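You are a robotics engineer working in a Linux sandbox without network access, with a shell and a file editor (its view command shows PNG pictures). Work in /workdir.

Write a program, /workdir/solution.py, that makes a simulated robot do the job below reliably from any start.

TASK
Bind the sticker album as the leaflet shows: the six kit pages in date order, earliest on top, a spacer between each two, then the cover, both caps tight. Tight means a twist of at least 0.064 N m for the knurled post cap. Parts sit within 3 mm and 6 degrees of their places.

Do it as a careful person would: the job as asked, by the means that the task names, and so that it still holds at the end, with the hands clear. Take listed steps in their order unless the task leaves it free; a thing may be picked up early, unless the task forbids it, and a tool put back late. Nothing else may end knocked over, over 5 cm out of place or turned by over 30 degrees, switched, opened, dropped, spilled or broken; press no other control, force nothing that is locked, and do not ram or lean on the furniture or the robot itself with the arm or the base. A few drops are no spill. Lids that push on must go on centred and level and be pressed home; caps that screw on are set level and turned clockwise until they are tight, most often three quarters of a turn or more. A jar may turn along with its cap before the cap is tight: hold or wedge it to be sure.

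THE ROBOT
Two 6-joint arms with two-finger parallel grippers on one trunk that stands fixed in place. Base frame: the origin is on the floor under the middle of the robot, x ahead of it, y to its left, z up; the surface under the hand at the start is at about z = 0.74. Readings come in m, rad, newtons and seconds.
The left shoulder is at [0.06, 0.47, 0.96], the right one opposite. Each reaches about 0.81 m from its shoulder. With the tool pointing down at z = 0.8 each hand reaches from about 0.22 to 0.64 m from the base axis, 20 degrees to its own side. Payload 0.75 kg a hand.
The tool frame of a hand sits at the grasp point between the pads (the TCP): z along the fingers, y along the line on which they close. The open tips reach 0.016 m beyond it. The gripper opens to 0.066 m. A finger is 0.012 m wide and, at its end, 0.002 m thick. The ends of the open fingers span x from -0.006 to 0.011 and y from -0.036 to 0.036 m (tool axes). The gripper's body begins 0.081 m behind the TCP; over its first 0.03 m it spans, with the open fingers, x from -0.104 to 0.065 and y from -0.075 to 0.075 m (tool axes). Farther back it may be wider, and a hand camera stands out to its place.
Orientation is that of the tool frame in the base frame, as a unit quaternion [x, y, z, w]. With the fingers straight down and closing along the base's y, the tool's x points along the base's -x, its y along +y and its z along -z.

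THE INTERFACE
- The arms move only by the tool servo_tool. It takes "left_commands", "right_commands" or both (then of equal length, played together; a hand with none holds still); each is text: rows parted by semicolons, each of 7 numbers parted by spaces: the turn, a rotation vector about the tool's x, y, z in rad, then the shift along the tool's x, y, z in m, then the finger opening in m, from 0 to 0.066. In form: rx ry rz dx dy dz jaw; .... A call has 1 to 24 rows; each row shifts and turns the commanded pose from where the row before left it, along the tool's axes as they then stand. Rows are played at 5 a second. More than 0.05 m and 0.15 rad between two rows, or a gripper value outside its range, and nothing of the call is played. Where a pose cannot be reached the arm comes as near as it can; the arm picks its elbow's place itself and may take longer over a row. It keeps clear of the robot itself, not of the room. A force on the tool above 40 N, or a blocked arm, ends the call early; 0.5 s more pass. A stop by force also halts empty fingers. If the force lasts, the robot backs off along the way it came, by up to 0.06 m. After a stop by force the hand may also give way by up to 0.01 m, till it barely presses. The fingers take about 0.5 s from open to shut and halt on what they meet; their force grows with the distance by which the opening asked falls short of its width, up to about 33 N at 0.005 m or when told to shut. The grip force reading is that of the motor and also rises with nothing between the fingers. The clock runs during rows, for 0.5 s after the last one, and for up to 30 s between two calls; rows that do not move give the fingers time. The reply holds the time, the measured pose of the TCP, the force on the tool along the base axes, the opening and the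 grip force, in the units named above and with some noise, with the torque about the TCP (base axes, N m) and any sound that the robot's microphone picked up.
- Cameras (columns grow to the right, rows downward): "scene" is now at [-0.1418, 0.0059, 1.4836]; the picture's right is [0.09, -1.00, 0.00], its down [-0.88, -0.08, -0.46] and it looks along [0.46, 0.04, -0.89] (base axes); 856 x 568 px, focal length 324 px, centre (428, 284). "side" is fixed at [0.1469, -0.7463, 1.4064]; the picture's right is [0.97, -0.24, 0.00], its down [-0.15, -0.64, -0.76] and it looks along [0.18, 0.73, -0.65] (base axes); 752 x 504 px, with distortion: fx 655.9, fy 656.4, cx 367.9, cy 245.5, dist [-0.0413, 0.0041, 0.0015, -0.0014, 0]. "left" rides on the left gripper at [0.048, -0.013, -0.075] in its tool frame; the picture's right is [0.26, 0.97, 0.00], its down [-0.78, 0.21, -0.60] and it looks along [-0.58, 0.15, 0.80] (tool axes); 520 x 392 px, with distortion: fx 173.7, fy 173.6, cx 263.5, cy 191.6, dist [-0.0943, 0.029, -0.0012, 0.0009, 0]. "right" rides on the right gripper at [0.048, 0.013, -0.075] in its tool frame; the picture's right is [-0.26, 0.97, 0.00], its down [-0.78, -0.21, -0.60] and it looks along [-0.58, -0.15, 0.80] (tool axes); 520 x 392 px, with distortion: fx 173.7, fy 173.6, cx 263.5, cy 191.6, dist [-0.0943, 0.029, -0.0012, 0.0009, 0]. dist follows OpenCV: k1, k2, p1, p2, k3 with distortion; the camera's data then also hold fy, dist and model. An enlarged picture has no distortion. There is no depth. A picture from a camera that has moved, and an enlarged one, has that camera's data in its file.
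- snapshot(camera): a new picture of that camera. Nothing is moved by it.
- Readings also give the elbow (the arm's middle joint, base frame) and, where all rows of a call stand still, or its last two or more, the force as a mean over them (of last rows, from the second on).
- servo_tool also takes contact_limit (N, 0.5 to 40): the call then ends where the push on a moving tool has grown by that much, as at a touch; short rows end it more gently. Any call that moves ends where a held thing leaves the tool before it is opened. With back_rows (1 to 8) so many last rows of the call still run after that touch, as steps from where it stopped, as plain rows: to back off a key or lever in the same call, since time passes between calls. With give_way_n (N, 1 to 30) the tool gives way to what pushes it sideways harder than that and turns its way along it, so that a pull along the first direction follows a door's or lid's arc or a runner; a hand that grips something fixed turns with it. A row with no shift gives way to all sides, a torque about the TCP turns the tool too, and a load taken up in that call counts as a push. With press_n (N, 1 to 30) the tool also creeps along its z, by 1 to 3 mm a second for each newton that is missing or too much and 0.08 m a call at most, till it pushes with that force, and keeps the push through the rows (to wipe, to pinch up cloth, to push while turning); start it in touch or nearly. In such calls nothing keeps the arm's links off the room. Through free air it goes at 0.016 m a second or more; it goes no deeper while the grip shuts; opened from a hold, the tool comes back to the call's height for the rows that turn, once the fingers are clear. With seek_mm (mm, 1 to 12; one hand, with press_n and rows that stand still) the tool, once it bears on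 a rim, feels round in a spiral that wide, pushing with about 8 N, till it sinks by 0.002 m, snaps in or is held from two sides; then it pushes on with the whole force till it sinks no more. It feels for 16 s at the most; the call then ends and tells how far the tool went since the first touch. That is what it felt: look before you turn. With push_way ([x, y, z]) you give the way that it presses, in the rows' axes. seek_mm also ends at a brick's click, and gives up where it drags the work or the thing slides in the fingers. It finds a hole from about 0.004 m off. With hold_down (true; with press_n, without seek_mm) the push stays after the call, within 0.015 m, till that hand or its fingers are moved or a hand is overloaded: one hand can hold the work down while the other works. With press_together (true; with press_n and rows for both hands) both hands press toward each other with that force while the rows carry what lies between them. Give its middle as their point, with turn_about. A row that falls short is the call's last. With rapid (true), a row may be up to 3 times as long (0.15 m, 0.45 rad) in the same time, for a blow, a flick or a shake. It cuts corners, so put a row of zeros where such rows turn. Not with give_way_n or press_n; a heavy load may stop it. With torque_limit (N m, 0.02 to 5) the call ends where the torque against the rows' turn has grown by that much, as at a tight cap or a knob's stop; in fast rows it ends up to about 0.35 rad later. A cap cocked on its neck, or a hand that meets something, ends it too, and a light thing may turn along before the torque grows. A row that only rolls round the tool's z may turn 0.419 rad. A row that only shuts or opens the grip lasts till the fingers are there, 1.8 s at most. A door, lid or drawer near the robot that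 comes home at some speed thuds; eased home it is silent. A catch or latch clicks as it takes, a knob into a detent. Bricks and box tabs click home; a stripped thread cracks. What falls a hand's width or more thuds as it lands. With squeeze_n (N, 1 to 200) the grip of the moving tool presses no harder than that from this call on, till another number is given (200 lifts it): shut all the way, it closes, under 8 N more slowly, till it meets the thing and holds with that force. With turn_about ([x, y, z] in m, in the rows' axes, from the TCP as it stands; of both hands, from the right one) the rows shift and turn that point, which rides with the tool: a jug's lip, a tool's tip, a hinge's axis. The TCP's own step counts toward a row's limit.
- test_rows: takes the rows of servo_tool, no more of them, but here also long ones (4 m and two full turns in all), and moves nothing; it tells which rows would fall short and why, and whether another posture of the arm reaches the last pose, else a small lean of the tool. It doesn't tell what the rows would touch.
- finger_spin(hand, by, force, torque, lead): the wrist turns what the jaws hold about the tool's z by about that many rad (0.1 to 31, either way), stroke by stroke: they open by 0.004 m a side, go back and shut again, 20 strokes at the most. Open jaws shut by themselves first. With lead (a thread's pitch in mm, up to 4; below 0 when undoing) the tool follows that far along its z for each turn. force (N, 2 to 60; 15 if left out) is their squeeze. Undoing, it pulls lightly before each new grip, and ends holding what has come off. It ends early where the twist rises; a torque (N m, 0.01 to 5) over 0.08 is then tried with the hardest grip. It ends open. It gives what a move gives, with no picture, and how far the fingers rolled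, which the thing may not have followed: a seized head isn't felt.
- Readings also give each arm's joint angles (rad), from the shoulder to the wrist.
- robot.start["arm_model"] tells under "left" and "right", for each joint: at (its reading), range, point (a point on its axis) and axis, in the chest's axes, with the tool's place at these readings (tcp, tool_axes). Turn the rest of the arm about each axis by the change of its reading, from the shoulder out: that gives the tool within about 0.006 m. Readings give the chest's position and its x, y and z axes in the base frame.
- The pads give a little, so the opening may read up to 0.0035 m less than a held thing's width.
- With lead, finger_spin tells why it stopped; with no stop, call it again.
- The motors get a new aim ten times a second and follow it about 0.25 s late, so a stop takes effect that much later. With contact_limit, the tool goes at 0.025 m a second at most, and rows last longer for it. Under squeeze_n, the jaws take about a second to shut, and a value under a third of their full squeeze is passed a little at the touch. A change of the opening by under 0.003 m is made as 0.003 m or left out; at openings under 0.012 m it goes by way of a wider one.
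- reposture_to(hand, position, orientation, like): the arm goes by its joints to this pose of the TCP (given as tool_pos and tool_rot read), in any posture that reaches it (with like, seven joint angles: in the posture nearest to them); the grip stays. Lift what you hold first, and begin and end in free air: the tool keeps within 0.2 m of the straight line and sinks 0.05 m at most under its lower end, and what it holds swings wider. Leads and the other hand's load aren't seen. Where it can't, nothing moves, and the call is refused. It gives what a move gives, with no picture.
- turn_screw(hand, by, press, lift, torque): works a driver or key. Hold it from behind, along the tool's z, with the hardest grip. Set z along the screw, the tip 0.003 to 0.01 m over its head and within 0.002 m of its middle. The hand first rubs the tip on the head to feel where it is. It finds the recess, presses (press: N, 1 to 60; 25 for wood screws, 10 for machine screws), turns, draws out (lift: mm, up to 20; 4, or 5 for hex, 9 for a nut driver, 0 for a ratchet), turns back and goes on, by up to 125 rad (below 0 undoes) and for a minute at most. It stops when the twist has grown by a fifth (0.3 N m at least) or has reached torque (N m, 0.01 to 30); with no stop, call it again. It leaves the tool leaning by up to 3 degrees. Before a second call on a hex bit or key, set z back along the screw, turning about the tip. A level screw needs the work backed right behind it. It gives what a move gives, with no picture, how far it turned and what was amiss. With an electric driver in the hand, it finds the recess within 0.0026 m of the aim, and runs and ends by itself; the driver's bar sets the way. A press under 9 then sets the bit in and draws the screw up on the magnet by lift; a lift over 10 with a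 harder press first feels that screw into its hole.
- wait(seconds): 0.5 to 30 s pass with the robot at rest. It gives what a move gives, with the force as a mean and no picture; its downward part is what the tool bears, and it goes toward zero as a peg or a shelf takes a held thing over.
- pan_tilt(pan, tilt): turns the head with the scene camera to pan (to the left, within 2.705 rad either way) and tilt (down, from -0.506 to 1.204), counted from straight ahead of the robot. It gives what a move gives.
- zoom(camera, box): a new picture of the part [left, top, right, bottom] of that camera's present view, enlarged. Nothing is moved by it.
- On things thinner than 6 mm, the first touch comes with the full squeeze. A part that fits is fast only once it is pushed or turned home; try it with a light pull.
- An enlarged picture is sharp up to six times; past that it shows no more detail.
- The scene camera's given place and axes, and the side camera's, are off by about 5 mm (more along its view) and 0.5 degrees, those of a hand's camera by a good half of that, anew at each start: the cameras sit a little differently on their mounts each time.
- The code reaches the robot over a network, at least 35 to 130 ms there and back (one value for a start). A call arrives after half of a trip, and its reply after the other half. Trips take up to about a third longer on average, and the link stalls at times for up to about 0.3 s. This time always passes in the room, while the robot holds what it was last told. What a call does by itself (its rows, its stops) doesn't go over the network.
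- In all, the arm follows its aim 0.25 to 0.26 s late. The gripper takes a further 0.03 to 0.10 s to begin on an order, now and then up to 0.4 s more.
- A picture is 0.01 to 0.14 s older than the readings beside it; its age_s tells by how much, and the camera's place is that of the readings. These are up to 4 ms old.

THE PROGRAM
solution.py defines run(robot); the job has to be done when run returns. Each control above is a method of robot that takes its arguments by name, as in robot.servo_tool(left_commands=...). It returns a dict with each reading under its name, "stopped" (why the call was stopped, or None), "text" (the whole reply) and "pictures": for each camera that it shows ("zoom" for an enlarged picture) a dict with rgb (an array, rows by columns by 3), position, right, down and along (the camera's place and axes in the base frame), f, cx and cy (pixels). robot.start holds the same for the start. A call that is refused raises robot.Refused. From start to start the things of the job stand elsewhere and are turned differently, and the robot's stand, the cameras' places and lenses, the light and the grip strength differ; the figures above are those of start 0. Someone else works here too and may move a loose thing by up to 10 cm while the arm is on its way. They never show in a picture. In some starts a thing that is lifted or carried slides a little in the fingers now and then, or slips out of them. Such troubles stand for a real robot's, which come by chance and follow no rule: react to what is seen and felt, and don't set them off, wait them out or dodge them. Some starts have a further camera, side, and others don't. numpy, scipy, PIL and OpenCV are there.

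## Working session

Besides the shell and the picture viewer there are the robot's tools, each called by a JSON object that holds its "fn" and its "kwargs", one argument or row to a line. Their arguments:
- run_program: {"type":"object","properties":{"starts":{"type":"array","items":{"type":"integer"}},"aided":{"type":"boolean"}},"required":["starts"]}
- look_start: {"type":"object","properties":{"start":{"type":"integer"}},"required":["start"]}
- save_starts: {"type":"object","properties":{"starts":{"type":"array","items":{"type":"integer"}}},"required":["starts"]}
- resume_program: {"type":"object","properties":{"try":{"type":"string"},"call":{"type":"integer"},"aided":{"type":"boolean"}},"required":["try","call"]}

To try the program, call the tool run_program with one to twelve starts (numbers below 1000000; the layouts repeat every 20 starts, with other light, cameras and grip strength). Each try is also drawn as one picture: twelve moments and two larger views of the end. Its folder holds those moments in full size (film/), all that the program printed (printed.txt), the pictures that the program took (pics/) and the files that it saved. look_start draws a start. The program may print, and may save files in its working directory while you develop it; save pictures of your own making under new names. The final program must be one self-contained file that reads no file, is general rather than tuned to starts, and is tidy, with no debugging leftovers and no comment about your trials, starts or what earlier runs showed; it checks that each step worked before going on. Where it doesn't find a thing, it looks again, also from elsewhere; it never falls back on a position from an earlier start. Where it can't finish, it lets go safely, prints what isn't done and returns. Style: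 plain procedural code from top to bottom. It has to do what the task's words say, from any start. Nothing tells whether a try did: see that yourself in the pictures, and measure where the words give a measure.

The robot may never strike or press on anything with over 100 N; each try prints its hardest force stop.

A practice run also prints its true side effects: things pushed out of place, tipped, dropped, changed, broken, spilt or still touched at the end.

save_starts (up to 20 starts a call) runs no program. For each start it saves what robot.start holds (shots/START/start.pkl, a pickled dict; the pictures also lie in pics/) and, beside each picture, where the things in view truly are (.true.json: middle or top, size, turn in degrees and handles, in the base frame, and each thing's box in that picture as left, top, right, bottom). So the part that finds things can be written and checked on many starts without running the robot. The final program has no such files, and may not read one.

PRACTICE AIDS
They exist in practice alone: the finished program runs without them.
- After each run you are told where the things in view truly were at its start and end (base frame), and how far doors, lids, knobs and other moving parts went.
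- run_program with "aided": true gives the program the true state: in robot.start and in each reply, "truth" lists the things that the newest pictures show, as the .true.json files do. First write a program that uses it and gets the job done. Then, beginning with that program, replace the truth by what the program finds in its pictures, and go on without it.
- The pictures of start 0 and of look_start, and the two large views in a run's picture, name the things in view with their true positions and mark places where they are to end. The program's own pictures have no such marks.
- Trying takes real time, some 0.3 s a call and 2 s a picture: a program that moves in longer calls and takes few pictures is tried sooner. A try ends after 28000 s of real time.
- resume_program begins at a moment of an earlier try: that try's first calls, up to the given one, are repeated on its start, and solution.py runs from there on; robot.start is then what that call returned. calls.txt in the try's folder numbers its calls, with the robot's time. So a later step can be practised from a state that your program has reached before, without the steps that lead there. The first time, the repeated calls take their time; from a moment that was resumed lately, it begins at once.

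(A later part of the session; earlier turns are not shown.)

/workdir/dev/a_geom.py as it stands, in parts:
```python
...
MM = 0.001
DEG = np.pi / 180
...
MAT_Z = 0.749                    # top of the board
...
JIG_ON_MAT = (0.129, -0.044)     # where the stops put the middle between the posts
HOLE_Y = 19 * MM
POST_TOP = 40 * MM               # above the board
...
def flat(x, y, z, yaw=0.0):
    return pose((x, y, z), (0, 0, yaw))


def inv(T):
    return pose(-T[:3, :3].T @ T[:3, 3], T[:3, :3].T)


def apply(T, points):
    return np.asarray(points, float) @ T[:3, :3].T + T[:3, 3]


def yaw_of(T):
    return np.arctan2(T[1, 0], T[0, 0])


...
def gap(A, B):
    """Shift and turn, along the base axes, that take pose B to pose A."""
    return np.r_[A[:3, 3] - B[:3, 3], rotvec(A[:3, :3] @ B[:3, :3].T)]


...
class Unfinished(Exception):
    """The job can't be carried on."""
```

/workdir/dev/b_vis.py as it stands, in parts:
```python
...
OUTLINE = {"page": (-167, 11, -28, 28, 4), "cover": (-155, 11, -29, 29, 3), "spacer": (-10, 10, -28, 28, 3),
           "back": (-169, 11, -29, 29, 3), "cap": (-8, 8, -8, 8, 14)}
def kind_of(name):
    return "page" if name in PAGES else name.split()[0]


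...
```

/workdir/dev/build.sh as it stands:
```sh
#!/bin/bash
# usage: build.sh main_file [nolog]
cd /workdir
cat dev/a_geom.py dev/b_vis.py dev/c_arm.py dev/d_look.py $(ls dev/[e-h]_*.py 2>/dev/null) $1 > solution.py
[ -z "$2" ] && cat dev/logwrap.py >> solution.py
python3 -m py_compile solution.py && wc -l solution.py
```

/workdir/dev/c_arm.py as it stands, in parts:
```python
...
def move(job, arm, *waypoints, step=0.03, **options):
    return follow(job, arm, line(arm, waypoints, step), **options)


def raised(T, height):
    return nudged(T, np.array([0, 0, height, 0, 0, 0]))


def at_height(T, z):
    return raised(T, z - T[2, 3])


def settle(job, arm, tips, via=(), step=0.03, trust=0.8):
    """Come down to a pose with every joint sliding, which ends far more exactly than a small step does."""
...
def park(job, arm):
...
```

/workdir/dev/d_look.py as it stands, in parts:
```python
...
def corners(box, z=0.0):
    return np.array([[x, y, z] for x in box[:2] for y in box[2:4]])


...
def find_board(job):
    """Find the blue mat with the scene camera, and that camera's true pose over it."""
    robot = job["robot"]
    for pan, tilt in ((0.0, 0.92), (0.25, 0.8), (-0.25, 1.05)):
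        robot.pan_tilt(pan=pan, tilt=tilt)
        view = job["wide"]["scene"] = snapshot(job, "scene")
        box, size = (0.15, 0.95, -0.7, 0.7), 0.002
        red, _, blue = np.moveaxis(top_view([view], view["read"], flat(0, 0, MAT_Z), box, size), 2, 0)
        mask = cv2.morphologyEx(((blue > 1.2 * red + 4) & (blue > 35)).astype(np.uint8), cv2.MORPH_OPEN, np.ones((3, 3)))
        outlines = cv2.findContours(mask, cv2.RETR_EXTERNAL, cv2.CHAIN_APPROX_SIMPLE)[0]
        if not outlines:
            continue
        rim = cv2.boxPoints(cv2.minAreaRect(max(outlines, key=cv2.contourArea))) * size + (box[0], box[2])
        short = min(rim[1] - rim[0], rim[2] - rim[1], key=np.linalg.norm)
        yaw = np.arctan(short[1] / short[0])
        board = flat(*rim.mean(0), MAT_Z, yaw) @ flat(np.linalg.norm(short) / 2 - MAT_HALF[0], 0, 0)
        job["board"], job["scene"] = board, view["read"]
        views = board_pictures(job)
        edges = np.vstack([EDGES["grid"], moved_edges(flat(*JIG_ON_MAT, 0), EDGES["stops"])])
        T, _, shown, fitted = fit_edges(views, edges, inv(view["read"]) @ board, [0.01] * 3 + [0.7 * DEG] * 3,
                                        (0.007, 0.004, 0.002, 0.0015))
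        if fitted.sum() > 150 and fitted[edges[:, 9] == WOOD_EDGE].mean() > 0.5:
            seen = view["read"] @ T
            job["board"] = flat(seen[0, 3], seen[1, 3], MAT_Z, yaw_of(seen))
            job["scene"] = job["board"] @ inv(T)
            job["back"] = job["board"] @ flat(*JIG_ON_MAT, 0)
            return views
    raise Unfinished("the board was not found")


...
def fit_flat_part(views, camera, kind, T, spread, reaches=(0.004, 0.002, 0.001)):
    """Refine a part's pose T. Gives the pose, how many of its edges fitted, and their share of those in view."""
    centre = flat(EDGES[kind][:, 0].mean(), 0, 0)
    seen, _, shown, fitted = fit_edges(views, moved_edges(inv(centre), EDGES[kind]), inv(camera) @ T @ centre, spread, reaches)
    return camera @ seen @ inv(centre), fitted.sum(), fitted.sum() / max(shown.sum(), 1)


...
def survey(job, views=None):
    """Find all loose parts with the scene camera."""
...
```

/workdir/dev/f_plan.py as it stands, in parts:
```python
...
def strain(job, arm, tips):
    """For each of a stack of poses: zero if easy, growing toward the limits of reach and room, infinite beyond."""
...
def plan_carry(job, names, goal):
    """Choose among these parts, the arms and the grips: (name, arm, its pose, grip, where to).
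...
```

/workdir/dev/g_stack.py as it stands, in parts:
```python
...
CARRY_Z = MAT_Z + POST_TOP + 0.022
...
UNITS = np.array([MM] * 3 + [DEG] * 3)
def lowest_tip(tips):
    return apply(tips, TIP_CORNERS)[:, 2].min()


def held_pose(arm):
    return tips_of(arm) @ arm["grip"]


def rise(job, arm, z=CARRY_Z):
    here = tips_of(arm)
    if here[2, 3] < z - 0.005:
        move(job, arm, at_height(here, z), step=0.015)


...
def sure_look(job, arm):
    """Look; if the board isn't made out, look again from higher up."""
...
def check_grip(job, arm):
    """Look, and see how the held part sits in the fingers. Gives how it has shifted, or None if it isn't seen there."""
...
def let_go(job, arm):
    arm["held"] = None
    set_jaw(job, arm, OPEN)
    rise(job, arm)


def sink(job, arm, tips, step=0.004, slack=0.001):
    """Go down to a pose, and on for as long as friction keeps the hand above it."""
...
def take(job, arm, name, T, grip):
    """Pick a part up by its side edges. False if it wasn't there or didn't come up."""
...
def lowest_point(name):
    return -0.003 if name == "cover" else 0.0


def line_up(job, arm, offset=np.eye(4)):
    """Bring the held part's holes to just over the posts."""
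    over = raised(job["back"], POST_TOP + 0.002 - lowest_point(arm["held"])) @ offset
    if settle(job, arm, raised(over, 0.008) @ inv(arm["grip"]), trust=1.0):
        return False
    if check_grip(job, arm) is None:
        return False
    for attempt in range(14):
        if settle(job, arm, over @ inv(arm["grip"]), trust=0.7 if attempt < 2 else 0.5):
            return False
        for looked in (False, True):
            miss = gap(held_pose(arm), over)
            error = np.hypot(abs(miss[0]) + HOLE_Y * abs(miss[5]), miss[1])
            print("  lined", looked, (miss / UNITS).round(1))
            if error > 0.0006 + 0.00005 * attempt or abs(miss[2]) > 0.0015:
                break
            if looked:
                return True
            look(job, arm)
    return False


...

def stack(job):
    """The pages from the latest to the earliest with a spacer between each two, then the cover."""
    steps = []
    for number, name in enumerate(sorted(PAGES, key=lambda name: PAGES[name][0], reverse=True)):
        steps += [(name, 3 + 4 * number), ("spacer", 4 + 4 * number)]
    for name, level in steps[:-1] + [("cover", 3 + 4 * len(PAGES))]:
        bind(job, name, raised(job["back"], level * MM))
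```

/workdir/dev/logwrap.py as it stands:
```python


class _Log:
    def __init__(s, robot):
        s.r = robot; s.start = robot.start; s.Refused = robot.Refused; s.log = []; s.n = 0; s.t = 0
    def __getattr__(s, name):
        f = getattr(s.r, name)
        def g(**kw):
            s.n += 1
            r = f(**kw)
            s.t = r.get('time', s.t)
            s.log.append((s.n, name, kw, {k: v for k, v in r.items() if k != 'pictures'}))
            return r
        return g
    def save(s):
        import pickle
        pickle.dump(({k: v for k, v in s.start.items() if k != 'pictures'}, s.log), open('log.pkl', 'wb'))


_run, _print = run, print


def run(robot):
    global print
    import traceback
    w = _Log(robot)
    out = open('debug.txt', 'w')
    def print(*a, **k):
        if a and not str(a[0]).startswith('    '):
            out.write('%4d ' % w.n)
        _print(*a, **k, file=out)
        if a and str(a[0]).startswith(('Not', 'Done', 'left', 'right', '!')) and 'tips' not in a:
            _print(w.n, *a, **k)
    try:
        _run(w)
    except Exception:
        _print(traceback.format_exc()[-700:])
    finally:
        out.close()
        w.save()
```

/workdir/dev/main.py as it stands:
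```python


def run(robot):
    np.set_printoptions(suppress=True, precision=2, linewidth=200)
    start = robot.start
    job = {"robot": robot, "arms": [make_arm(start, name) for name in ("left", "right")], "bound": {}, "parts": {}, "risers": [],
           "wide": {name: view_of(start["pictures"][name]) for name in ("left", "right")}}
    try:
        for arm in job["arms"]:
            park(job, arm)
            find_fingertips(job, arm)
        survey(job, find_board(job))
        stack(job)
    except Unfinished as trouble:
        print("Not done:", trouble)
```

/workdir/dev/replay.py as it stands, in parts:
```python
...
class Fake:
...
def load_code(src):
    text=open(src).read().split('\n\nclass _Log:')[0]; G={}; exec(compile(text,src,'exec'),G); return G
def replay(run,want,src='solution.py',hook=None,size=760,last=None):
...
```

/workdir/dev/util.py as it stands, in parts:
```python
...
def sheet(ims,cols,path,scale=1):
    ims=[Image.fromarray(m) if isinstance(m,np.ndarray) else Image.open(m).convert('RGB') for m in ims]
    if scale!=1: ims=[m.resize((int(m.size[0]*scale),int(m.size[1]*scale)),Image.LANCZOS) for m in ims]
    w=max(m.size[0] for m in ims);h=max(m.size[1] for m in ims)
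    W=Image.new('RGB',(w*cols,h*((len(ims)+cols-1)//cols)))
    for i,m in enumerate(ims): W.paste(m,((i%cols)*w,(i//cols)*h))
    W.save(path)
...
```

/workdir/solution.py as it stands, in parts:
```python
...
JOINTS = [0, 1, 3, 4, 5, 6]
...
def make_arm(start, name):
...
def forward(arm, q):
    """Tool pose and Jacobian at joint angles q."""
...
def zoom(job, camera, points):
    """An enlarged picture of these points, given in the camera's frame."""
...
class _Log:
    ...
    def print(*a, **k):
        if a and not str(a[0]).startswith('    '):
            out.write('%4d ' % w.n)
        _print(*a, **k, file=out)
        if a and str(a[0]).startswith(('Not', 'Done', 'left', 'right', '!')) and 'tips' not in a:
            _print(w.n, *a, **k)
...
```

```bash
cd /workdir; python3 dev/an11.py 013_start6 right 36 78; grep RES runs/013_start6/debug.txt | paste - <(grep RES runs/013_start10/debug.txt); ls runs/013_start6/pics/*zoom.png
```

```text
 36  6 | dcmd    0   -0    0    0   -0    0 | dq    0    2    0    0    4    0 | q-cmd    1    6   11    2   -3    1 | ik-q  -1  -2   2   0  -3  -2 | p-cmd  -3.3  -2.1  -6.3 
 37  6 | dcmd    0   -0    0    0   -0    0 | dq    0    0   -2   -2    0    0 | q-cmd    1    6    9    0   -3    1 | ik-q   0  -1   3  -1  -3  -0 | p-cmd  -3.0  -2.2  -6.3 
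 38  6 | dcmd    0   -0    0    0   -0    0 | dq    0   -2    0    0    2   -2 | q-cmd    1    4    9    0   -1   -1 | ik-q  -0  -1   3  -1  -3   1 | p-cmd  -2.9  -2.4  -5.3 
 39  6 | dcmd    0   -0    0    0   -0    0 | dq   -2   -2   -2    0   -4    0 | q-cmd   -1    2    7    0   -5   -1 | ik-q   1  -0   2  -1  -0   3 | p-cmd  -1.8  -1.5  -3.8 
 40  6 | dcmd    0   -0    0    0   -0    0 | dq    0    4    0    0    0    0 | q-cmd   -1    6    7    0   -5   -1 | ik-q   0  -1   2  -1  -1  -0 | p-cmd  -1.7  -2.1  -5.4 
 41  6 | dcmd    0   -0    0    0   -0    0 | dq    0    3   -3    0    5    0 | q-cmd   -1    9    4    0   -0   -1 | ik-q   1  -1   3  -2  -2   1 | p-cmd  -1.8  -2.4  -6.3 
 42  6 | dcmd    0   -0    0    0   -0    0 | dq    0   -3    0   -2   -3    0 | q-cmd   -1    6    4   -2   -3   -1 | ik-q  -0   0   1  -0  -1  -0 | p-cmd  -0.6  -1.8  -4.7 
 43  5 | dcmd    3    6   -5    1    9    5 | dq   -3    3   -7    0    9   -3 | q-cmd   -7    3    2   -3   -3   -9 | ik-q  -0  -1   2  -1  -2  -0 | p-cmd   2.3  -3.6  -2.2 
 44  1 | dcmd    0  -15   -6   -4    4   -4 | dq    2    0    2    0    0    0 | q-cmd   -5   18   11    1   -6   -5 | ik-q   1  -1   1  -1   0   0 | p-cmd  -1.9  -4.9 -12.2 
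 45  5 | dcmd   -0    0   -0    0    0   -0 | dq    0    0   -6    0    8    1 | q-cmd   -5   18    5    1    2   -4 | ik-q   0  -1   3  -1  -1   0 | p-cmd  -1.9  -5.1 -11.3 
 46  5 | dcmd   -0    0   -0    0    0   -0 | dq    1    0    0    0    0    4 | q-cmd   -4   18    5    1    2   -0 | ik-q   0  -1   3   1  -3  -2 | p-cmd  -2.1  -4.5 -11.4 
 47  5 | dcmd   -0    0   -0    0    0   -0 | dq   -3    0   -1    0    0   -2 | q-cmd   -7   18    4    1    2   -2 | ik-q   0  -0   1   1  -1  -1 | p-cmd  -0.8  -5.2 -11.0 
 48  5 | dcmd   -0    0   -0    0    0   -0 | dq    2    0    0    0    2    2 | q-cmd   -5   18    4    1    4   -0 | ik-q   0   0   1   1  -2  -1 | p-cmd  -1.5  -4.4 -10.9 
 49  5 | dcmd   -0    0   -0    0    0   -0 | dq    0    0   -2    0    0   -2 | q-cmd   -5   18    2    1    4   -2 | ik-q  -1   1   1   1  -2  -2 | p-cmd  -0.8  -4.7 -10.9 
 50  5 | dcmd   -0    0   -0    0    0   -0 | dq    1    2    0    0    0    2 | q-cmd   -4   20    2    1    4   -0 | ik-q   1  -2   3  -1  -3   1 | p-cmd  -1.5  -4.0 -10.8 
 51  5 | dcmd   -0    0   -0    0    0   -0 | dq    0    0    0    0   -2    2 | q-cmd   -4   20    2    1    2    2 | ik-q   1  -2   2  -1  -1   2 | p-cmd  -1.6  -3.8 -10.8 
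 52  5 | dcmd    5   17    5    2   -2    9 | dq    7    7   -4   -5    7    8 | q-cmd   -2   10   -8   -6   11    0 | ik-q   1  -1  -0   0   0   1 | p-cmd   0.6  -1.5  -2.4 
 53  1 | dcmd   -2  -15    0   -4    4   -4 | dq    2    0    4    2   -5    0 | q-cmd    2   25   -4   -1    2    4 | ik-q  -1  -1   2   1  -1  -0 | p-cmd  -2.5  -1.5 -12.0 
 54  5 | dcmd    0   -0    0   -0   -0   -0 | dq   -2    0   -2    2   -5    0 | q-cmd    0   25   -6    1   -3    4 | ik-q   1  -1   3   0  -2  -1 | p-cmd  -1.4  -0.3 -11.6 
 55  5 | dcmd    0   -0    0   -0   -0   -0 | dq    0    0    2    0   -2    0 | q-cmd    0   25   -4    1   -5    4 | ik-q   0  -2   2  -1  -1   2 | p-cmd  -1.0  -0.6 -11.5 
 56  5 | dcmd    0   -0    0   -0   -0   -0 | dq    0    0    0    0    4    0 | q-cmd    0   25   -4    1   -1    4 | ik-q  -0  -1   0   1  -0  -0 | p-cmd  -1.4  -1.1 -11.5 
 57  5 | dcmd    0   -0    0   -0   -0   -0 | dq    0    0   -4   -6    0    2 | q-cmd    0   25   -8   -5   -1    6 | ik-q   0  -1   2   2  -2   0 | p-cmd  -0.1  -0.7 -10.5 
 58  5 | dcmd    0   -0    0   -0   -0   -0 | dq    0    0   -1    4    0   -7 | q-cmd    0   25   -9   -1   -1   -1 | ik-q  -0  -2   3  -0  -3   0 | p-cmd  -0.1  -0.3 -10.1 
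 59  5 | dcmd    0   -0    0   -0   -0   -0 | dq    0    0    1    0   -2    0 | q-cmd    0   25   -8   -1   -3   -1 | ik-q   1  -1   3  -2  -1   3 | p-cmd  -0.6  -0.4 -11.0 
 60  5 | dcmd    0   -0    0   -0   -0   -0 | dq    0    0   -5    0    5    0 | q-cmd    0   25  -13   -1    2   -1 | ik-q  -0  -0   0   2   0  -2 | p-cmd   0.3   0.3  -9.4 
 61  5 | dcmd   -2   10   10    5  -16   -3 | dq   -3   -2   12    3  -10   -5 | q-cmd   -1   13  -10   -3    8   -3 | ik-q  -1  -1   2   2  -2  -2 | p-cmd   0.8  -0.8  -3.8 
 62  1 | dcmd   -2  -15   -6   -4   -0   -4 | dq    0    0    0   -3   -4    3 | q-cmd    1   28   -4   -3    4    4 | ik-q  -0  -1   3   1  -1  -0 | p-cmd  -2.7  -2.5 -14.0 
 63  5 | dcmd    0   -0   -0   -0    0   -0 | dq    0    0    2    0   -2    2 | q-cmd    1   28   -2   -3    2    6 | ik-q   0  -1   2   1  -0   0 | p-cmd  -3.0  -2.5 -14.4 
 64  5 | dcmd    0   -0    0   -0    0   -0 | dq    0    0    0    3    2   -3 | q-cmd    1   28   -2    0    4    3 | ik-q   0  -0   1  -0  -0   0 | p-cmd  -3.3  -2.3 -14.4 
 65  5 | dcmd    0   -0    0   -0    0   -0 | dq    0    0    0   -3   -3    1 | q-cmd    1   28   -2   -3    1    4 | ik-q   0  -1   3   0  -3   1 | p-cmd  -2.7  -2.2 -14.3 
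 66  5 | dcmd    0   -0    0   -0    0   -0 | dq    0    0    0    3    5   -5 | q-cmd    1   28   -2    0    6   -1 | ik-q   0  -0   1  -0   0   2 | p-cmd  -3.5  -2.8 -14.5 
 67  5 | dcmd    0   -0    0   -0    0   -0 | dq    0    0    0    0    0    4 | q-cmd    1   28   -2    0    6    3 | ik-q   0   0   1  -0   0  -2 | p-cmd  -3.6  -2.6 -14.5 
 68  5 | dcmd    0   -0    0   -0    0   -0 | dq    0    0    0    0   -4    0 | q-cmd    1   28   -2    0    2    3 | ik-q   1  -2   4  -1  -2   1 | p-cmd  -3.4  -2.0 -14.3 
 69  5 | dcmd    0   -0    0   -0    0   -0 | dq    2    0    0   -1    6    1 | q-cmd    3   28   -2   -1    8    4 | ik-q  -1  -0   2  -1  -1   1 | p-cmd  -4.1  -2.9 -14.7 
 70  5 | dcmd    2   12    9    0    1    7 | dq    1   -3   -2   -6   -4    6 | q-cmd    2   13  -13   -7    2    3 | ik-q   1  -1   1   1   1  -1 | p-cmd   0.8   1.4  -2.9 
 71  1 | dcmd   -2  -15   -6   -0    4   -4 | dq    0    0    2    6    2   -4 | q-cmd    4   28   -4   -1    1    3 | ik-q   0  -2   2   0  -1   0 | p-cmd  -3.3  -0.1 -13.1 
 72  5 | dcmd   -0    0   -0   -0   -0    0 | dq    0    0    0   -6   -2    0 | q-cmd    4   28   -4   -7   -1    3 | ik-q   0  -0  -2   0   3  -1 | p-cmd  -2.0  -0.5 -12.8 
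 73  5 | dcmd   -0    0   -0   -0   -0    0 | dq    0    0    0    2    0    0 | q-cmd    4   28   -4   -5   -1    3 | ik-q  -0  -1   1  -1  -0  -0 | p-cmd  -2.2  -0.6 -13.0 
 74  5 | dcmd   -0    0   -0   -0   -0    0 | dq   -1    0    0    0   -3    0 | q-cmd    3   28   -4   -5   -4    3 | ik-q  -1  -1   1   1   1  -1 | p-cmd  -1.4  -0.9 -13.3 
 75  5 | dcmd   -0    0   -0   -0   -0    0 | dq    0    0    2   -2    1    5 | q-cmd    3   28   -2   -7   -3    8 | ik-q  -0  -1  -1   1   1   0 | p-cmd  -1.8  -1.0 -13.4 
 76  5 | dcmd   -0    0   -0   -0   -0    0 | dq    0    0    0   -1    0   -5 | q-cmd    3   28   -2   -8   -3    3 | ik-q   0  -1   0  -1   0   1 | p-cmd  -1.7  -1.3 -13.5 
 77  5 | dcmd   -0    0   -0   -0   -0    0 | dq    0    0    0    3    2    0 | q-cmd    3   28   -2   -5   -1    3 | ik-q   1  -1   0  -1   1  -0 | p-cmd  -2.6  -1.2 -13.7 
 78  5 | dcmd   -0    0   -0   -0   -0    0 | dq    0    0    2    0   -3   -2 | q-cmd    3   28   -0   -5   -4    1 | ik-q   0  -1  -1   1   1   1 | p-cmd  -2.5  -1.0 -14.0 
  36 RES joint 1 [-0.6 -0.6 -0.9 -0.   0.1  0.1]	  36 RES joint 1 [ 2.4  2.4  2.2  0.5 -0.4  0. ]
  37 RES joint 1 [-0.3 -0.7 -0.8 -0.1 -0.   0.1]	  37 RES joint 1 [ 1.8  1.4  3.5  0.2 -0.6  0.1]
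  38 RES joint 1 [-0.2 -0.9  0.2 -0.1 -0.   0.1]	  38 RES joint 1 [ 1.8  0.6  1.2  0.2 -0.2  0.2]
  39 RES joint 1 [ 1.  -0.1  2.   0.1 -0.2  0. ]	  39 RES joint 1 [ 2.   1.1  2.4  0.3 -0.2  0.1]
  40 RES joint 1 [ 1.  -0.6  0.2 -0.  -0.1  0.1]	  40 RES joint 1 [ 2.8  1.7  4.   0.6 -0.7  0.2]
  41 RES joint 1 [ 0.9 -0.9 -0.8 -0.2 -0.   0.1]	  41 RES joint 1 [ 2.9  1.6  4.5  0.5 -0.7  0.2]
  42 RES joint 1 [ 2.2 -0.2  1.1 -0.  -0.2  0.1]	  42 RES joint 1 [ 2.4  1.2  3.3  0.5 -0.6  0.2]
  45 RES joint 0 [-0.  -0.4  0.8 -0.1  0.1 -0.1]	  45 RES joint 0 [ 1.8 -1.3  1.1  0.1  0.  -0.2]
  46 RES joint 0 [-0.2  0.1  0.7  0.   0.1 -0.2]	  46 RES joint 0 [ 2.7 -0.6  3.2  0.2  0.  -0.1]
  47 RES joint 0 [ 1.1 -0.7  1.1  0.   0.1 -0.3]	  47 RES joint 0 [ 3.7 -0.6  2.5  0.5 -0.4 -0.2]
  48 RES joint 0 [ 0.4  0.1  1.2  0.   0.1 -0.3]	  48 RES joint 0 [ 2.8 -1.   1.9  0.4 -0.1 -0.2]
  49 RES joint 0 [ 1.1 -0.   1.2  0.   0.1 -0.2]	  49 RES joint 0 [ 2.8 -0.6  2.5  0.1 -0.2 -0.1]
  50 RES joint 0 [ 0.4  0.5  1.4  0.   0.  -0.3]	  50 RES joint 0 [ 4.1 -2.   2.1  0.5 -0.1 -0.1]
  51 RES joint 0 [ 0.3  0.6  1.4  0.   0.  -0.5]	  51 RES joint 0 [ 3.6 -1.   1.4  0.5 -0.2 -0.2]
  54 RES joint 2 [ 1.2  1.3  0.7  0.3 -0.2  0. ]	  54 RES joint 2 [ 1.8  0.1  2.3 -0.1 -0.2 -0. ]
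  55 RES joint 2 [ 1.6  0.9  0.9  0.4 -0.4 -0.1]	  55 RES joint 2 [ 2.5  0.7  3.4  0.  -0.3 -0. ]
  56 RES joint 2 [ 1.1  0.3  0.6  0.2 -0.1 -0.1]	  56 RES joint 2 [ 2.  -0.4  1.1 -0.  -0.2  0.1]
  57 RES joint 2 [ 2.5  0.7  2.   0.2 -0.5 -0.1]	  57 RES joint 2 [ 2.9  0.4  3.4  0.  -0.3 -0. ]
  58 RES joint 2 [ 2.5  1.6  2.4  0.3 -0.5  0.3]	  58 RES joint 2 [ 1.8 -0.4  1.9 -0.   0.  -0. ]
  59 RES joint 2 [ 2.   1.4  1.5  0.2 -0.5  0.2]	  59 RES joint 2 [ 1.6 -0.9  0.  -0.  -0.1 -0. ]
  60 RES joint 2 [ 2.9  2.2  3.   0.3 -0.3  0.3]	  60 RES joint 2 [ 3.4  0.3  4.1  0.1 -0.5 -0. ]
  63 RES joint 4 [-0.3 -0.2 -0.4  0.  -0.  -0.1]	  63 RES joint 4 [-0.2 -1.9 -0.2 -0.4 -0.  -0.2]
  64 RES joint 4 [-0.6  0.2 -0.5 -0.   0.1  0. ]	  64 RES joint 4 [-1.4 -2.8 -1.8 -0.7  0.1 -0.2]
  65 RES joint 4 [ 0.   0.3 -0.2  0.1 -0.1  0. ]	  65 RES joint 4 [-1.1 -1.8 -3.3 -0.4 -0.1 -0. ]
  66 RES joint 4 [-0.9 -0.2 -0.8 -0.1  0.2  0.1]	  66 RES joint 4 [-2.4 -2.7 -3.7 -0.6  0.2 -0. ]
  67 RES joint 4 [-1.   0.  -0.8 -0.1  0.2  0.1]	  67 RES joint 4 [-1.6 -1.9 -2.8 -0.6  0.1 -0. ]
  68 RES joint 4 [-0.7  0.5 -0.3  0.1  0.   0. ]	  68 RES joint 4 [-1.6 -1.8 -3.3 -0.5  0.1 -0. ]
  69 RES joint 4 [-1.5 -0.5 -1.  -0.2  0.2 -0. ]	  69 RES joint 4 [-0.8 -2.  -2.7 -0.4 -0.1 -0. ]
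  72 RES joint 3 [ 1.3 -0.2  0.6 -0.2 -0.2  0.2]	  72 RES joint 3 [-0.6  0.2  0.8 -0.2  0.4  0.3]
  73 RES joint 3 [ 1.2 -0.4  0.4 -0.1 -0.2  0.1]	  73 RES joint 3 [ 0.8  0.2  1.1 -0.2 -0.1  0.4]
  74 RES joint 3 [ 2.  -0.8  0.1  0.  -0.2 -0. ]	  74 RES joint 3 [ 0.2 -0.4  0.6 -0.1 -0.   0.1]
  75 RES joint 3 [ 1.6 -1.2 -0.  -0.1 -0.2 -0.2]	  75 RES joint 3 [-0.5 -1.3  0.  -0.4  0.2  0.1]
  76 RES joint 3 [ 1.7 -1.2  0.  -0.2 -0.3  0.1]	  76 RES joint 3 [-0.5 -0.5 -0.5 -0.1  0.2 -0. ]
  77 RES joint 3 [ 0.7 -1.  -0.5 -0.2 -0.1  0.1]	  77 RES joint 3 [-1.3 -1.5 -1.1 -0.4  0.5  0.1]
  78 RES joint 3 [ 0.8 -0.8 -0.8 -0.1 -0.1  0.1]	  78 RES joint 3 [-1.  -0.7 -0.9 -0.1  0.3 -0.1]
runs/013_start6/pics/005_zoom.png
runs/013_start6/pics/009_zoom.png
runs/013_start6/pics/013_zoom.png
runs/013_start6/pics/014_zoom.png
runs/013_start6/pics/015_zoom.png
runs/013_start6/pics/031_zoom.png
runs/013_start6/pics/035_zoom.png
runs/013_start6/pics/039_zoom.png
```

```bash
cd /workdir; for r in 013_start6 013_start10 012_start6 011_start0 011_start1; do for a in left right; do python3 dev/an11.py $r $a | grep -E "dcmd( +-?0){6} " | grep -E "^ *[0-9]+ +2 " | cut -c1-120; done; done; python3 - <<'E'
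import sys; sys.path.insert(0,'/workdir/dev'); import util
fs=['/workdir/runs/013_start%d/pics/%03d_zoom.png'%(s,k) for s in (6,10) for k in (15,31,35,39)]
util.sheet(fs,4,'/workdir/tmp/a.png',0.55)
E
```

```text
  3  2 | dcmd    0    0    0    0    0    0 | dq   -2    2    1    0   -2    1 | q-cmd   -2    4    1   -0   -1   -0 | i
  7  2 | dcmd    0    0    0    0    0    0 | dq   -5    0    4    2   -2   -4 | q-cmd   -3   -1    3    1   -2   -2 | i
 20  2 | dcmd    0    0    0    0    0    0 | dq   -2    3    0    3    2   -4 | q-cmd   -1    4    3    0    0   -2 | i
  3  2 | dcmd    0    0    0    0    0    0 | dq    0    0    2    0    0    3 | q-cmd   -2   -1    3    1   -0    2 | i
  7  2 | dcmd    0    0    0    0    0    0 | dq    0   -2    3    0    0    0 | q-cmd   -1   -2    4    0    0    0 | i
 20  2 | dcmd    0    0    0    0    0    0 | dq    0    2    2   -7   -4    5 | q-cmd   -2    5    2   -2   -2    4 | i
  3  2 | dcmd    0    0    0    0    0    0 | dq   -2    2    1    0   -2    1 | q-cmd   -2    4    1   -0   -1   -0 | i
  7  2 | dcmd    0    0    0    0    0    0 | dq   -4    3    2    2    0   -3 | q-cmd   -2    2    2    0   -0   -2 | i
 19  2 | dcmd    0    0    0    0    0    0 | dq    0    2   -2   -2    0    3 | q-cmd   -2    4    4    1    2   -1 | i
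127  2 | dcmd    0    0    0    0    0    0 | dq    0    0    0    0    0    0 | q-cmd    3    7   15   -7    2    0 | i
134  2 | dcmd    0    0    0    0    0    0 | dq    0    4    0   -3    0    5 | q-cmd    2    5   -1   -9    6   13 | i
  3  2 | dcmd    0    0    0    0    0    0 | dq   -3    2    4    2    0   -1 | q-cmd   -4    2    3    1    2   -2 | i
 19  2 | dcmd    0    0    0    0    0    0 | dq    0    1    2   -5   -2    9 | q-cmd   -1    6    2   -7   -1   13 | i
  7  2 | dcmd    0    0    0    0    0    0 | dq    0    0    3    0    0   -4 | q-cmd   -0   -1    3   -0   -0   -3 | i
  3  2 | dcmd    0    0    0    0    0    0 | dq   -2    0    4    2   -2    2 | q-cmd   -1    1    2    1    0    2 | i
 20  2 | dcmd    0    0    0    0    0    0 | dq    0    0    0    0    0   -2 | q-cmd    0    5    2    4    6   -2 | i
 28  2 | dcmd    0    0    0    0    0    0 | dq    0    0   -1    2    0   -5 | q-cmd   -9  -12   -4   -1    7    1 | i
  7  2 | dcmd    0    0    0    0    0    0 | dq   -2    0    2    2    2    0 | q-cmd   -3    1    2    1    3   -3 | i
 41  2 | dcmd    0    0    0    0    0    0 | dq   -2   -1    5   -7  -10    0 | q-cmd    4   -9    3    1    9    7 | i
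 54  2 | dcmd    0    0    0    0    0    0 | dq    0    0   13    7  -12   -3 | q-cmd   -1   11    7    3   -2    4 | i
 76  2 | dcmd    0    0    0    0    0    0 | dq   -3    2    7   -4  -11    0 | q-cmd   70  162 -458   95  260 -1394 | 
 77  2 | dcmd    0    0    0    0    0    0 | dq    0    0    0    0    0    0 | q-cmd   70  162 -458   95  260 -1394 | 
 99  2 | dcmd    0    0    0    0    0    0 | dq  -11   16   -8   -8    4   14 | q-cmd  501  -78 -179  -94  115 -785 | i
100  2 | dcmd    0    0    0    0    0    0 | dq  -21  -13    5  -14   22   -2 | q-cmd  480  -91 -174 -108  137 -787 | iTraceback (most recent call last):
  File "<stdin>", line 3, in <module>
  File "/workdir/dev/util.py", line 28, in sheet
    ims=[Image.fromarray(m) if isinstance(m,np.ndarray) else Image.open(m).convert('RGB') for m in ims]
                                                             ~~~~~~~~~~^^^
    fp = builtins.open(filename, "rb")
FileNotFoundError: [Errno 2] No such file or directory: '/workdir/runs/013_start10/pics/015_zoom.png'
```

View /workdir/tmp/a.png

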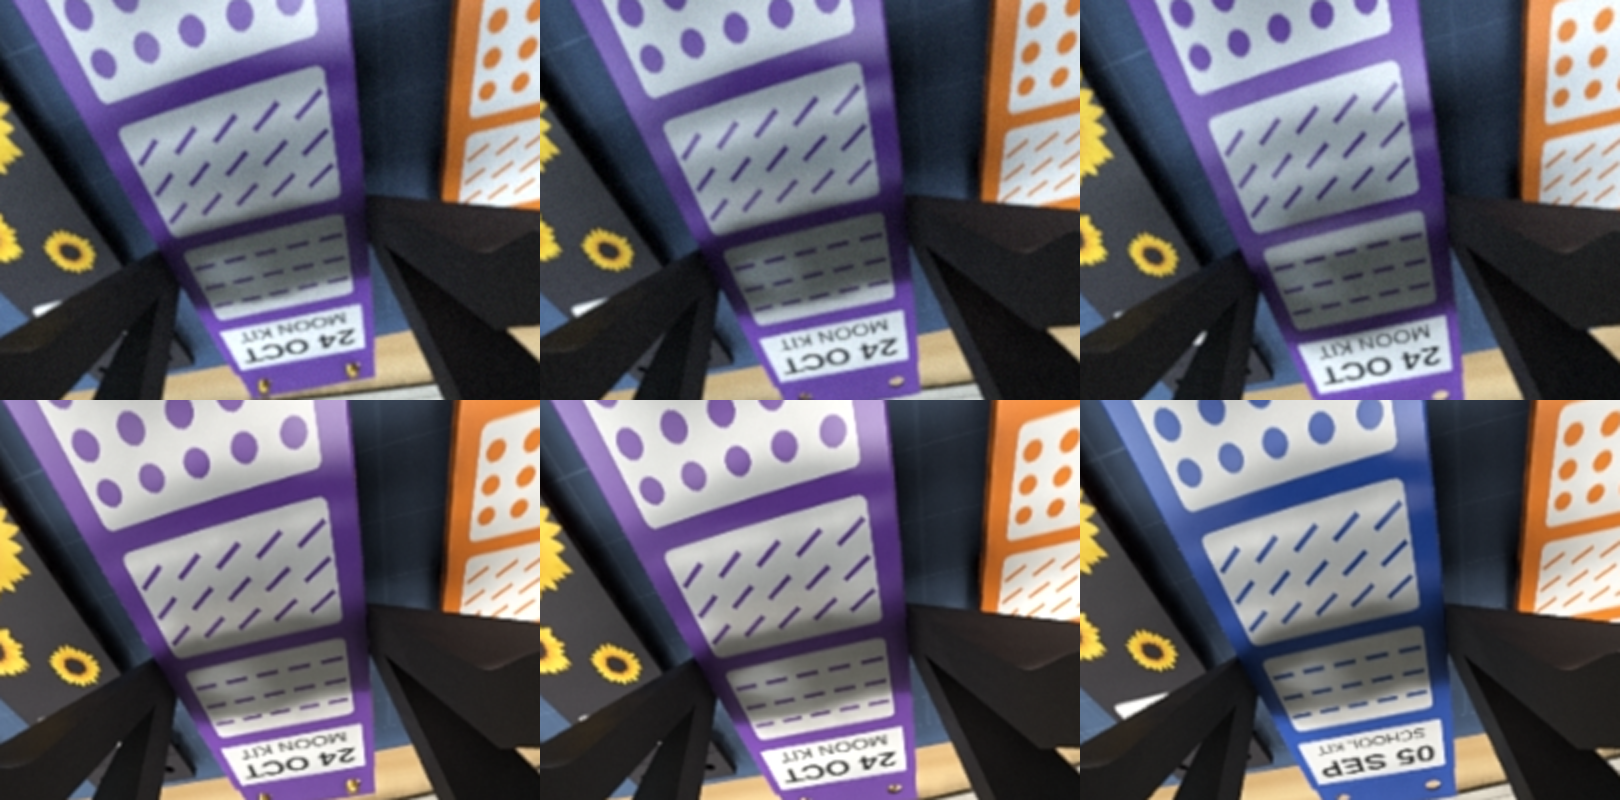

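```bash
cd /workdir; python3 - <<'E'
import sys,glob; sys.path.insert(0,'/workdir/dev'); import util,replay
fs=[f for s in (6,10) for f in sorted(glob.glob('/workdir/runs/013_start%d/pics/*zoom.png'%s))[-4:]]
print(fs)
util.sheet(fs,4,'/workdir/tmp/a.png',0.55)
globals().update(replay.load_code('solution.py'))
np.set_printoptions(linewidth=200,suppress=True,precision=2)
F=replay.Fake('013_start6'); arm=make_arm(F.start,'right')
Q=np.array([r['right_joint angles'] for n,c,k,r in F.L if 'right_joint angles' in r and n>35])[:,JOINTS]
P=np.array([r['right_tool_pos'] for n,c,k,r in F.L if 'right_joint angles' in r and n>35])
for j in range(6): print(j,np.unique((Q[:,j]*1000).round())-(Q[:,j]*1000).round().min())
res=np.array([forward(arm,q)[0][:3,3]-p for q,p in zip(Q,P)]); print(res.mean(0)*1e3,res.std(0)*1e3)
s=2*np.pi/4096
Q2=np.round(Q/s)*s; print(abs(Q2-Q).max(0)*1e3)
res=np.array([forward(arm,q)[0][:3,3]-p for q,p in zip(Q2,P)]); print(res.mean(0)*1e3,res.std(0)*1e3)
E
```

```text
['/workdir/runs/013_start6/pics/015_zoom.png', '/workdir/runs/013_start6/pics/031_zoom.png', '/workdir/runs/013_start6/pics/035_zoom.png', '/workdir/runs/013_start6/pics/039_zoom.png', '/workdir/runs/013_start10/pics/014_zoom.png', '/workdir/runs/013_start10/pics/030_zoom.png', '/workdir/runs/013_start10/pics/034_zoom.png', '/workdir/runs/013_start10/pics/038_zoom.png']
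0 [ 0.  2.  3.  5.  7.  9. 10. 12.]
1 [ 0.  2.  4.  7.  9. 11. 14. 16.]
2 [ 0.  4.  5.  7.  9. 11. 12. 14. 16. 18. 23. 26. 28. 30.]
3 [ 0.  1.  3.  5.  7.  8. 10. 12.]
4 [ 0.  2.  4.  5.  7.  9. 11. 14. 16. 18. 19. 21. 26.]
5 [ 0.  1.  3.  5.  7.  8. 10. 14. 15. 17.]
[ 0.24  0.09 -0.05] [0.26 0.25 0.36]
[0.6  0.76 0.71 0.74 0.75 0.72]
[ 0.24  0.12 -0.07] [0.35 0.34 0.61]
```

View /workdir/tmp/a.png

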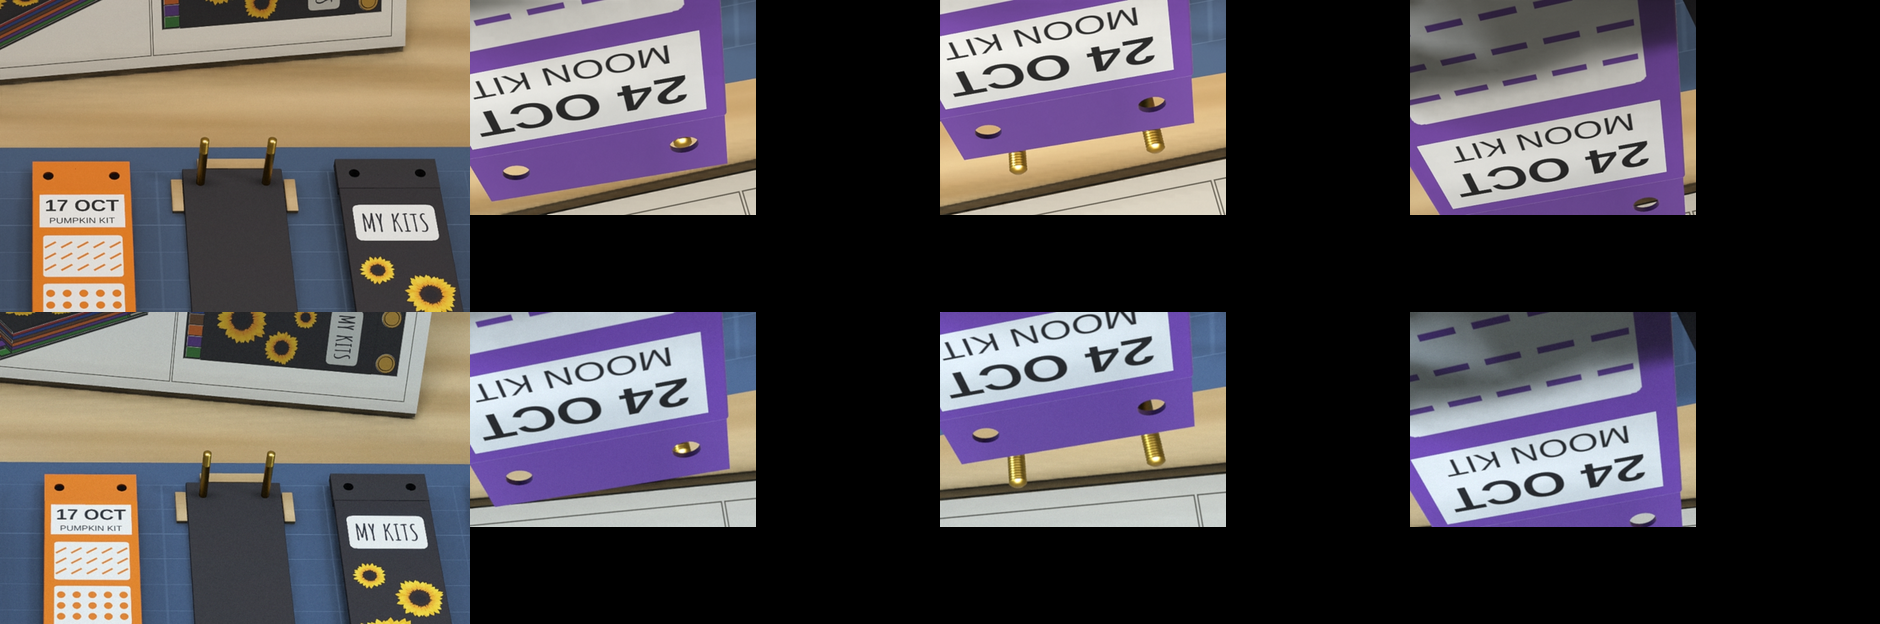

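```bash
cd /workdir
python3 - <<'E'
import re
s=open('dev/g_stack.py').read()
a=s.index('def line_up('); b=s.index('def stack(job)')
new='''def lost(arm):
    return arm["width"] < 2 * OUTLINE[kind_of(arm["held"])][3] * MM - 0.006


def line_up(job, arm):
    """Bring the held part's holes to just over the posts."""
    over = raised(job["posts"], POST_TOP + 0.002 - lowest_point(arm["held"]))
    for attempt in range(12):
        tips = over @ inv(arm["grip"])
        if strain(job, arm, tips[None])[0] == np.inf or settle(job, arm, tips, trust=max(1 / (attempt + 2), 0.25)):
            return False
        for looked in (False, True):
            miss = gap(held_pose(arm), over)
            error = np.hypot(abs(miss[0]) + HOLE_Y * abs(miss[5]), miss[1])
            print("  lined", looked, (miss / UNITS).round(1))
            if error > 0.0006 + 0.0001 * attempt or abs(miss[2]) > 0.0015 + 0.0001 * attempt:
                break
            if looked:
                return True
            if check_grip(job, arm) is None:
                return False
    return False


def thread(job, arm):
    """Bring the held part's holes down over the posts, tapping anew while a rim rests on a post's tip."""
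    low = lowest_point(arm["held"])
    over = at_height(job["posts"], CARRY_Z + 0.004)
    if move(job, arm, at_height(held_pose(arm), over[2, 3]) @ inv(arm["grip"]), over @ inv(arm["grip"])):
        return False
    if check_grip(job, arm) is None:
        return False
    for tap in range(8):
        if settle(job, arm, raised(job["posts"], POST_TOP + 0.009 - low) @ inv(arm["grip"]), trust=0.8 if tap == 0 else 0.3):
            return False
        if (tap == 0 and check_grip(job, arm) is None) or not line_up(job, arm):
            return False
        grip = arm["grip"]
        for depth in (0.0045, 0.0065):
            move(job, arm, raised(job["posts"], POST_TOP - depth - low) @ inv(grip), step=0.0015)
            hand = gap(held_pose(arm), job["posts"])
            shift = None if lost(arm) else check_grip(job, arm)
            if shift is None:
                return False
            short = held_pose(arm)[2, 3] + low - job["posts"][2, 3] - POST_TOP
            print("TAP", arm["held"], tap, depth, (hand / UNITS).round(1), (gap(held_pose(arm), job["posts"]) / UNITS).round(1), arm["force"])
            if short < -0.0035 or (short < -0.0025 and depth > 0.005):
                return True
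            if abs(shift[4]) > 1.5 * DEG and short > -0.0015:
                break
    return False


def set_down(job, arm, place):
    """Lay the held part down. Gives where it should now lie, or None if it was lost on the way."""
    tips = place @ inv(arm["grip"])
    rise(job, arm)
    move(job, arm, at_height(tips, CARRY_Z))
    for clearance in (0.012, 0.006):
        if lost(arm):
            return None
        check_grip(job, arm)
        tips = place @ inv(arm["grip"])
        tips = raised(tips, max(MAT_Z + 0.0015 - lowest_tip(tips), 0.001))
        settle(job, arm, raised(tips, clearance))
    sink(job, arm, tips, slack=0.0015)
    here = held_pose(arm)
    return None if lost(arm) else flat(*here[:2, 3], place[2, 3], yaw_of(here))


def album_picture(job):
    for arm in job["arms"]:
        park(job, arm)
    return zoom(job, "scene", apply(inv(job["scene"]) @ job["back"], corners((-0.19, 0.08, -0.06, 0.06), 0.01)))


def seated(job, name, goal):
    """Whether the part lies on top of the album, over both posts."""
    view = album_picture(job)
    T, count, share = fit_flat_part([view], job["scene"], kind_of(name), goal, [0.0007, 0.002, 0.003, 0.03, 0.02, 0.03])
    print("SEATED", name, count, "%.2f" % share, (gap(T, goal) / UNITS).round(1))
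    return share > 0.5 and abs(gap(T, goal)[2]) < 0.002


def bind(job, wanted, goal):
    """Bring one part to its place on the posts, starting afresh from a look at the board when a step fails."""
    for _ in range(10):
        names = [name for name in job["parts"] if name.split()[0] == wanted]
        if not names:
            survey(job)
            continue
        name, arm, T, grip, target = plan_carry(job, names, goal)
        if not take(job, arm, name, T, grip):
            survey(job)
            continue
        place = None
        if target is not goal or not (thread(job, arm) or lost(arm)):
            place = set_down(job, arm, T if target is goal else target)
        let_go(job, arm)
        if place is not None:
            job["parts"][name] = place
            continue
        zoom(job, arm["name"], apply(inv(sure_look(job, arm)[1]) @ job["back"], [[x, y, z] for x in (-0.012, 0.012) for y in (-0.03, 0.03) for z in (0.0, 0.046)]))
        if seated(job, name, goal):
            job["bound"][name if wanted != "spacer" else "spacer bound %d" % len(job["bound"])] = goal
            return
        raise Unfinished("not seated")
    raise Unfinished("the %s could not be put on the posts" % wanted)


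'''
open('dev/g_stack.py','w').write(s[:a]+new+s[b:])
s=open('dev/d_look.py').read()
s=s.replace('''job["back"] = job["board"] @ flat(*JIG_ON_MAT, 0)''','''job["posts"] = job["back"] = job["board"] @ flat(*JIG_ON_MAT, 0)''')
open('dev/d_look.py','w').write(s)
E
dev/build.sh dev/main.py
```

```text
1260 solution.py
```

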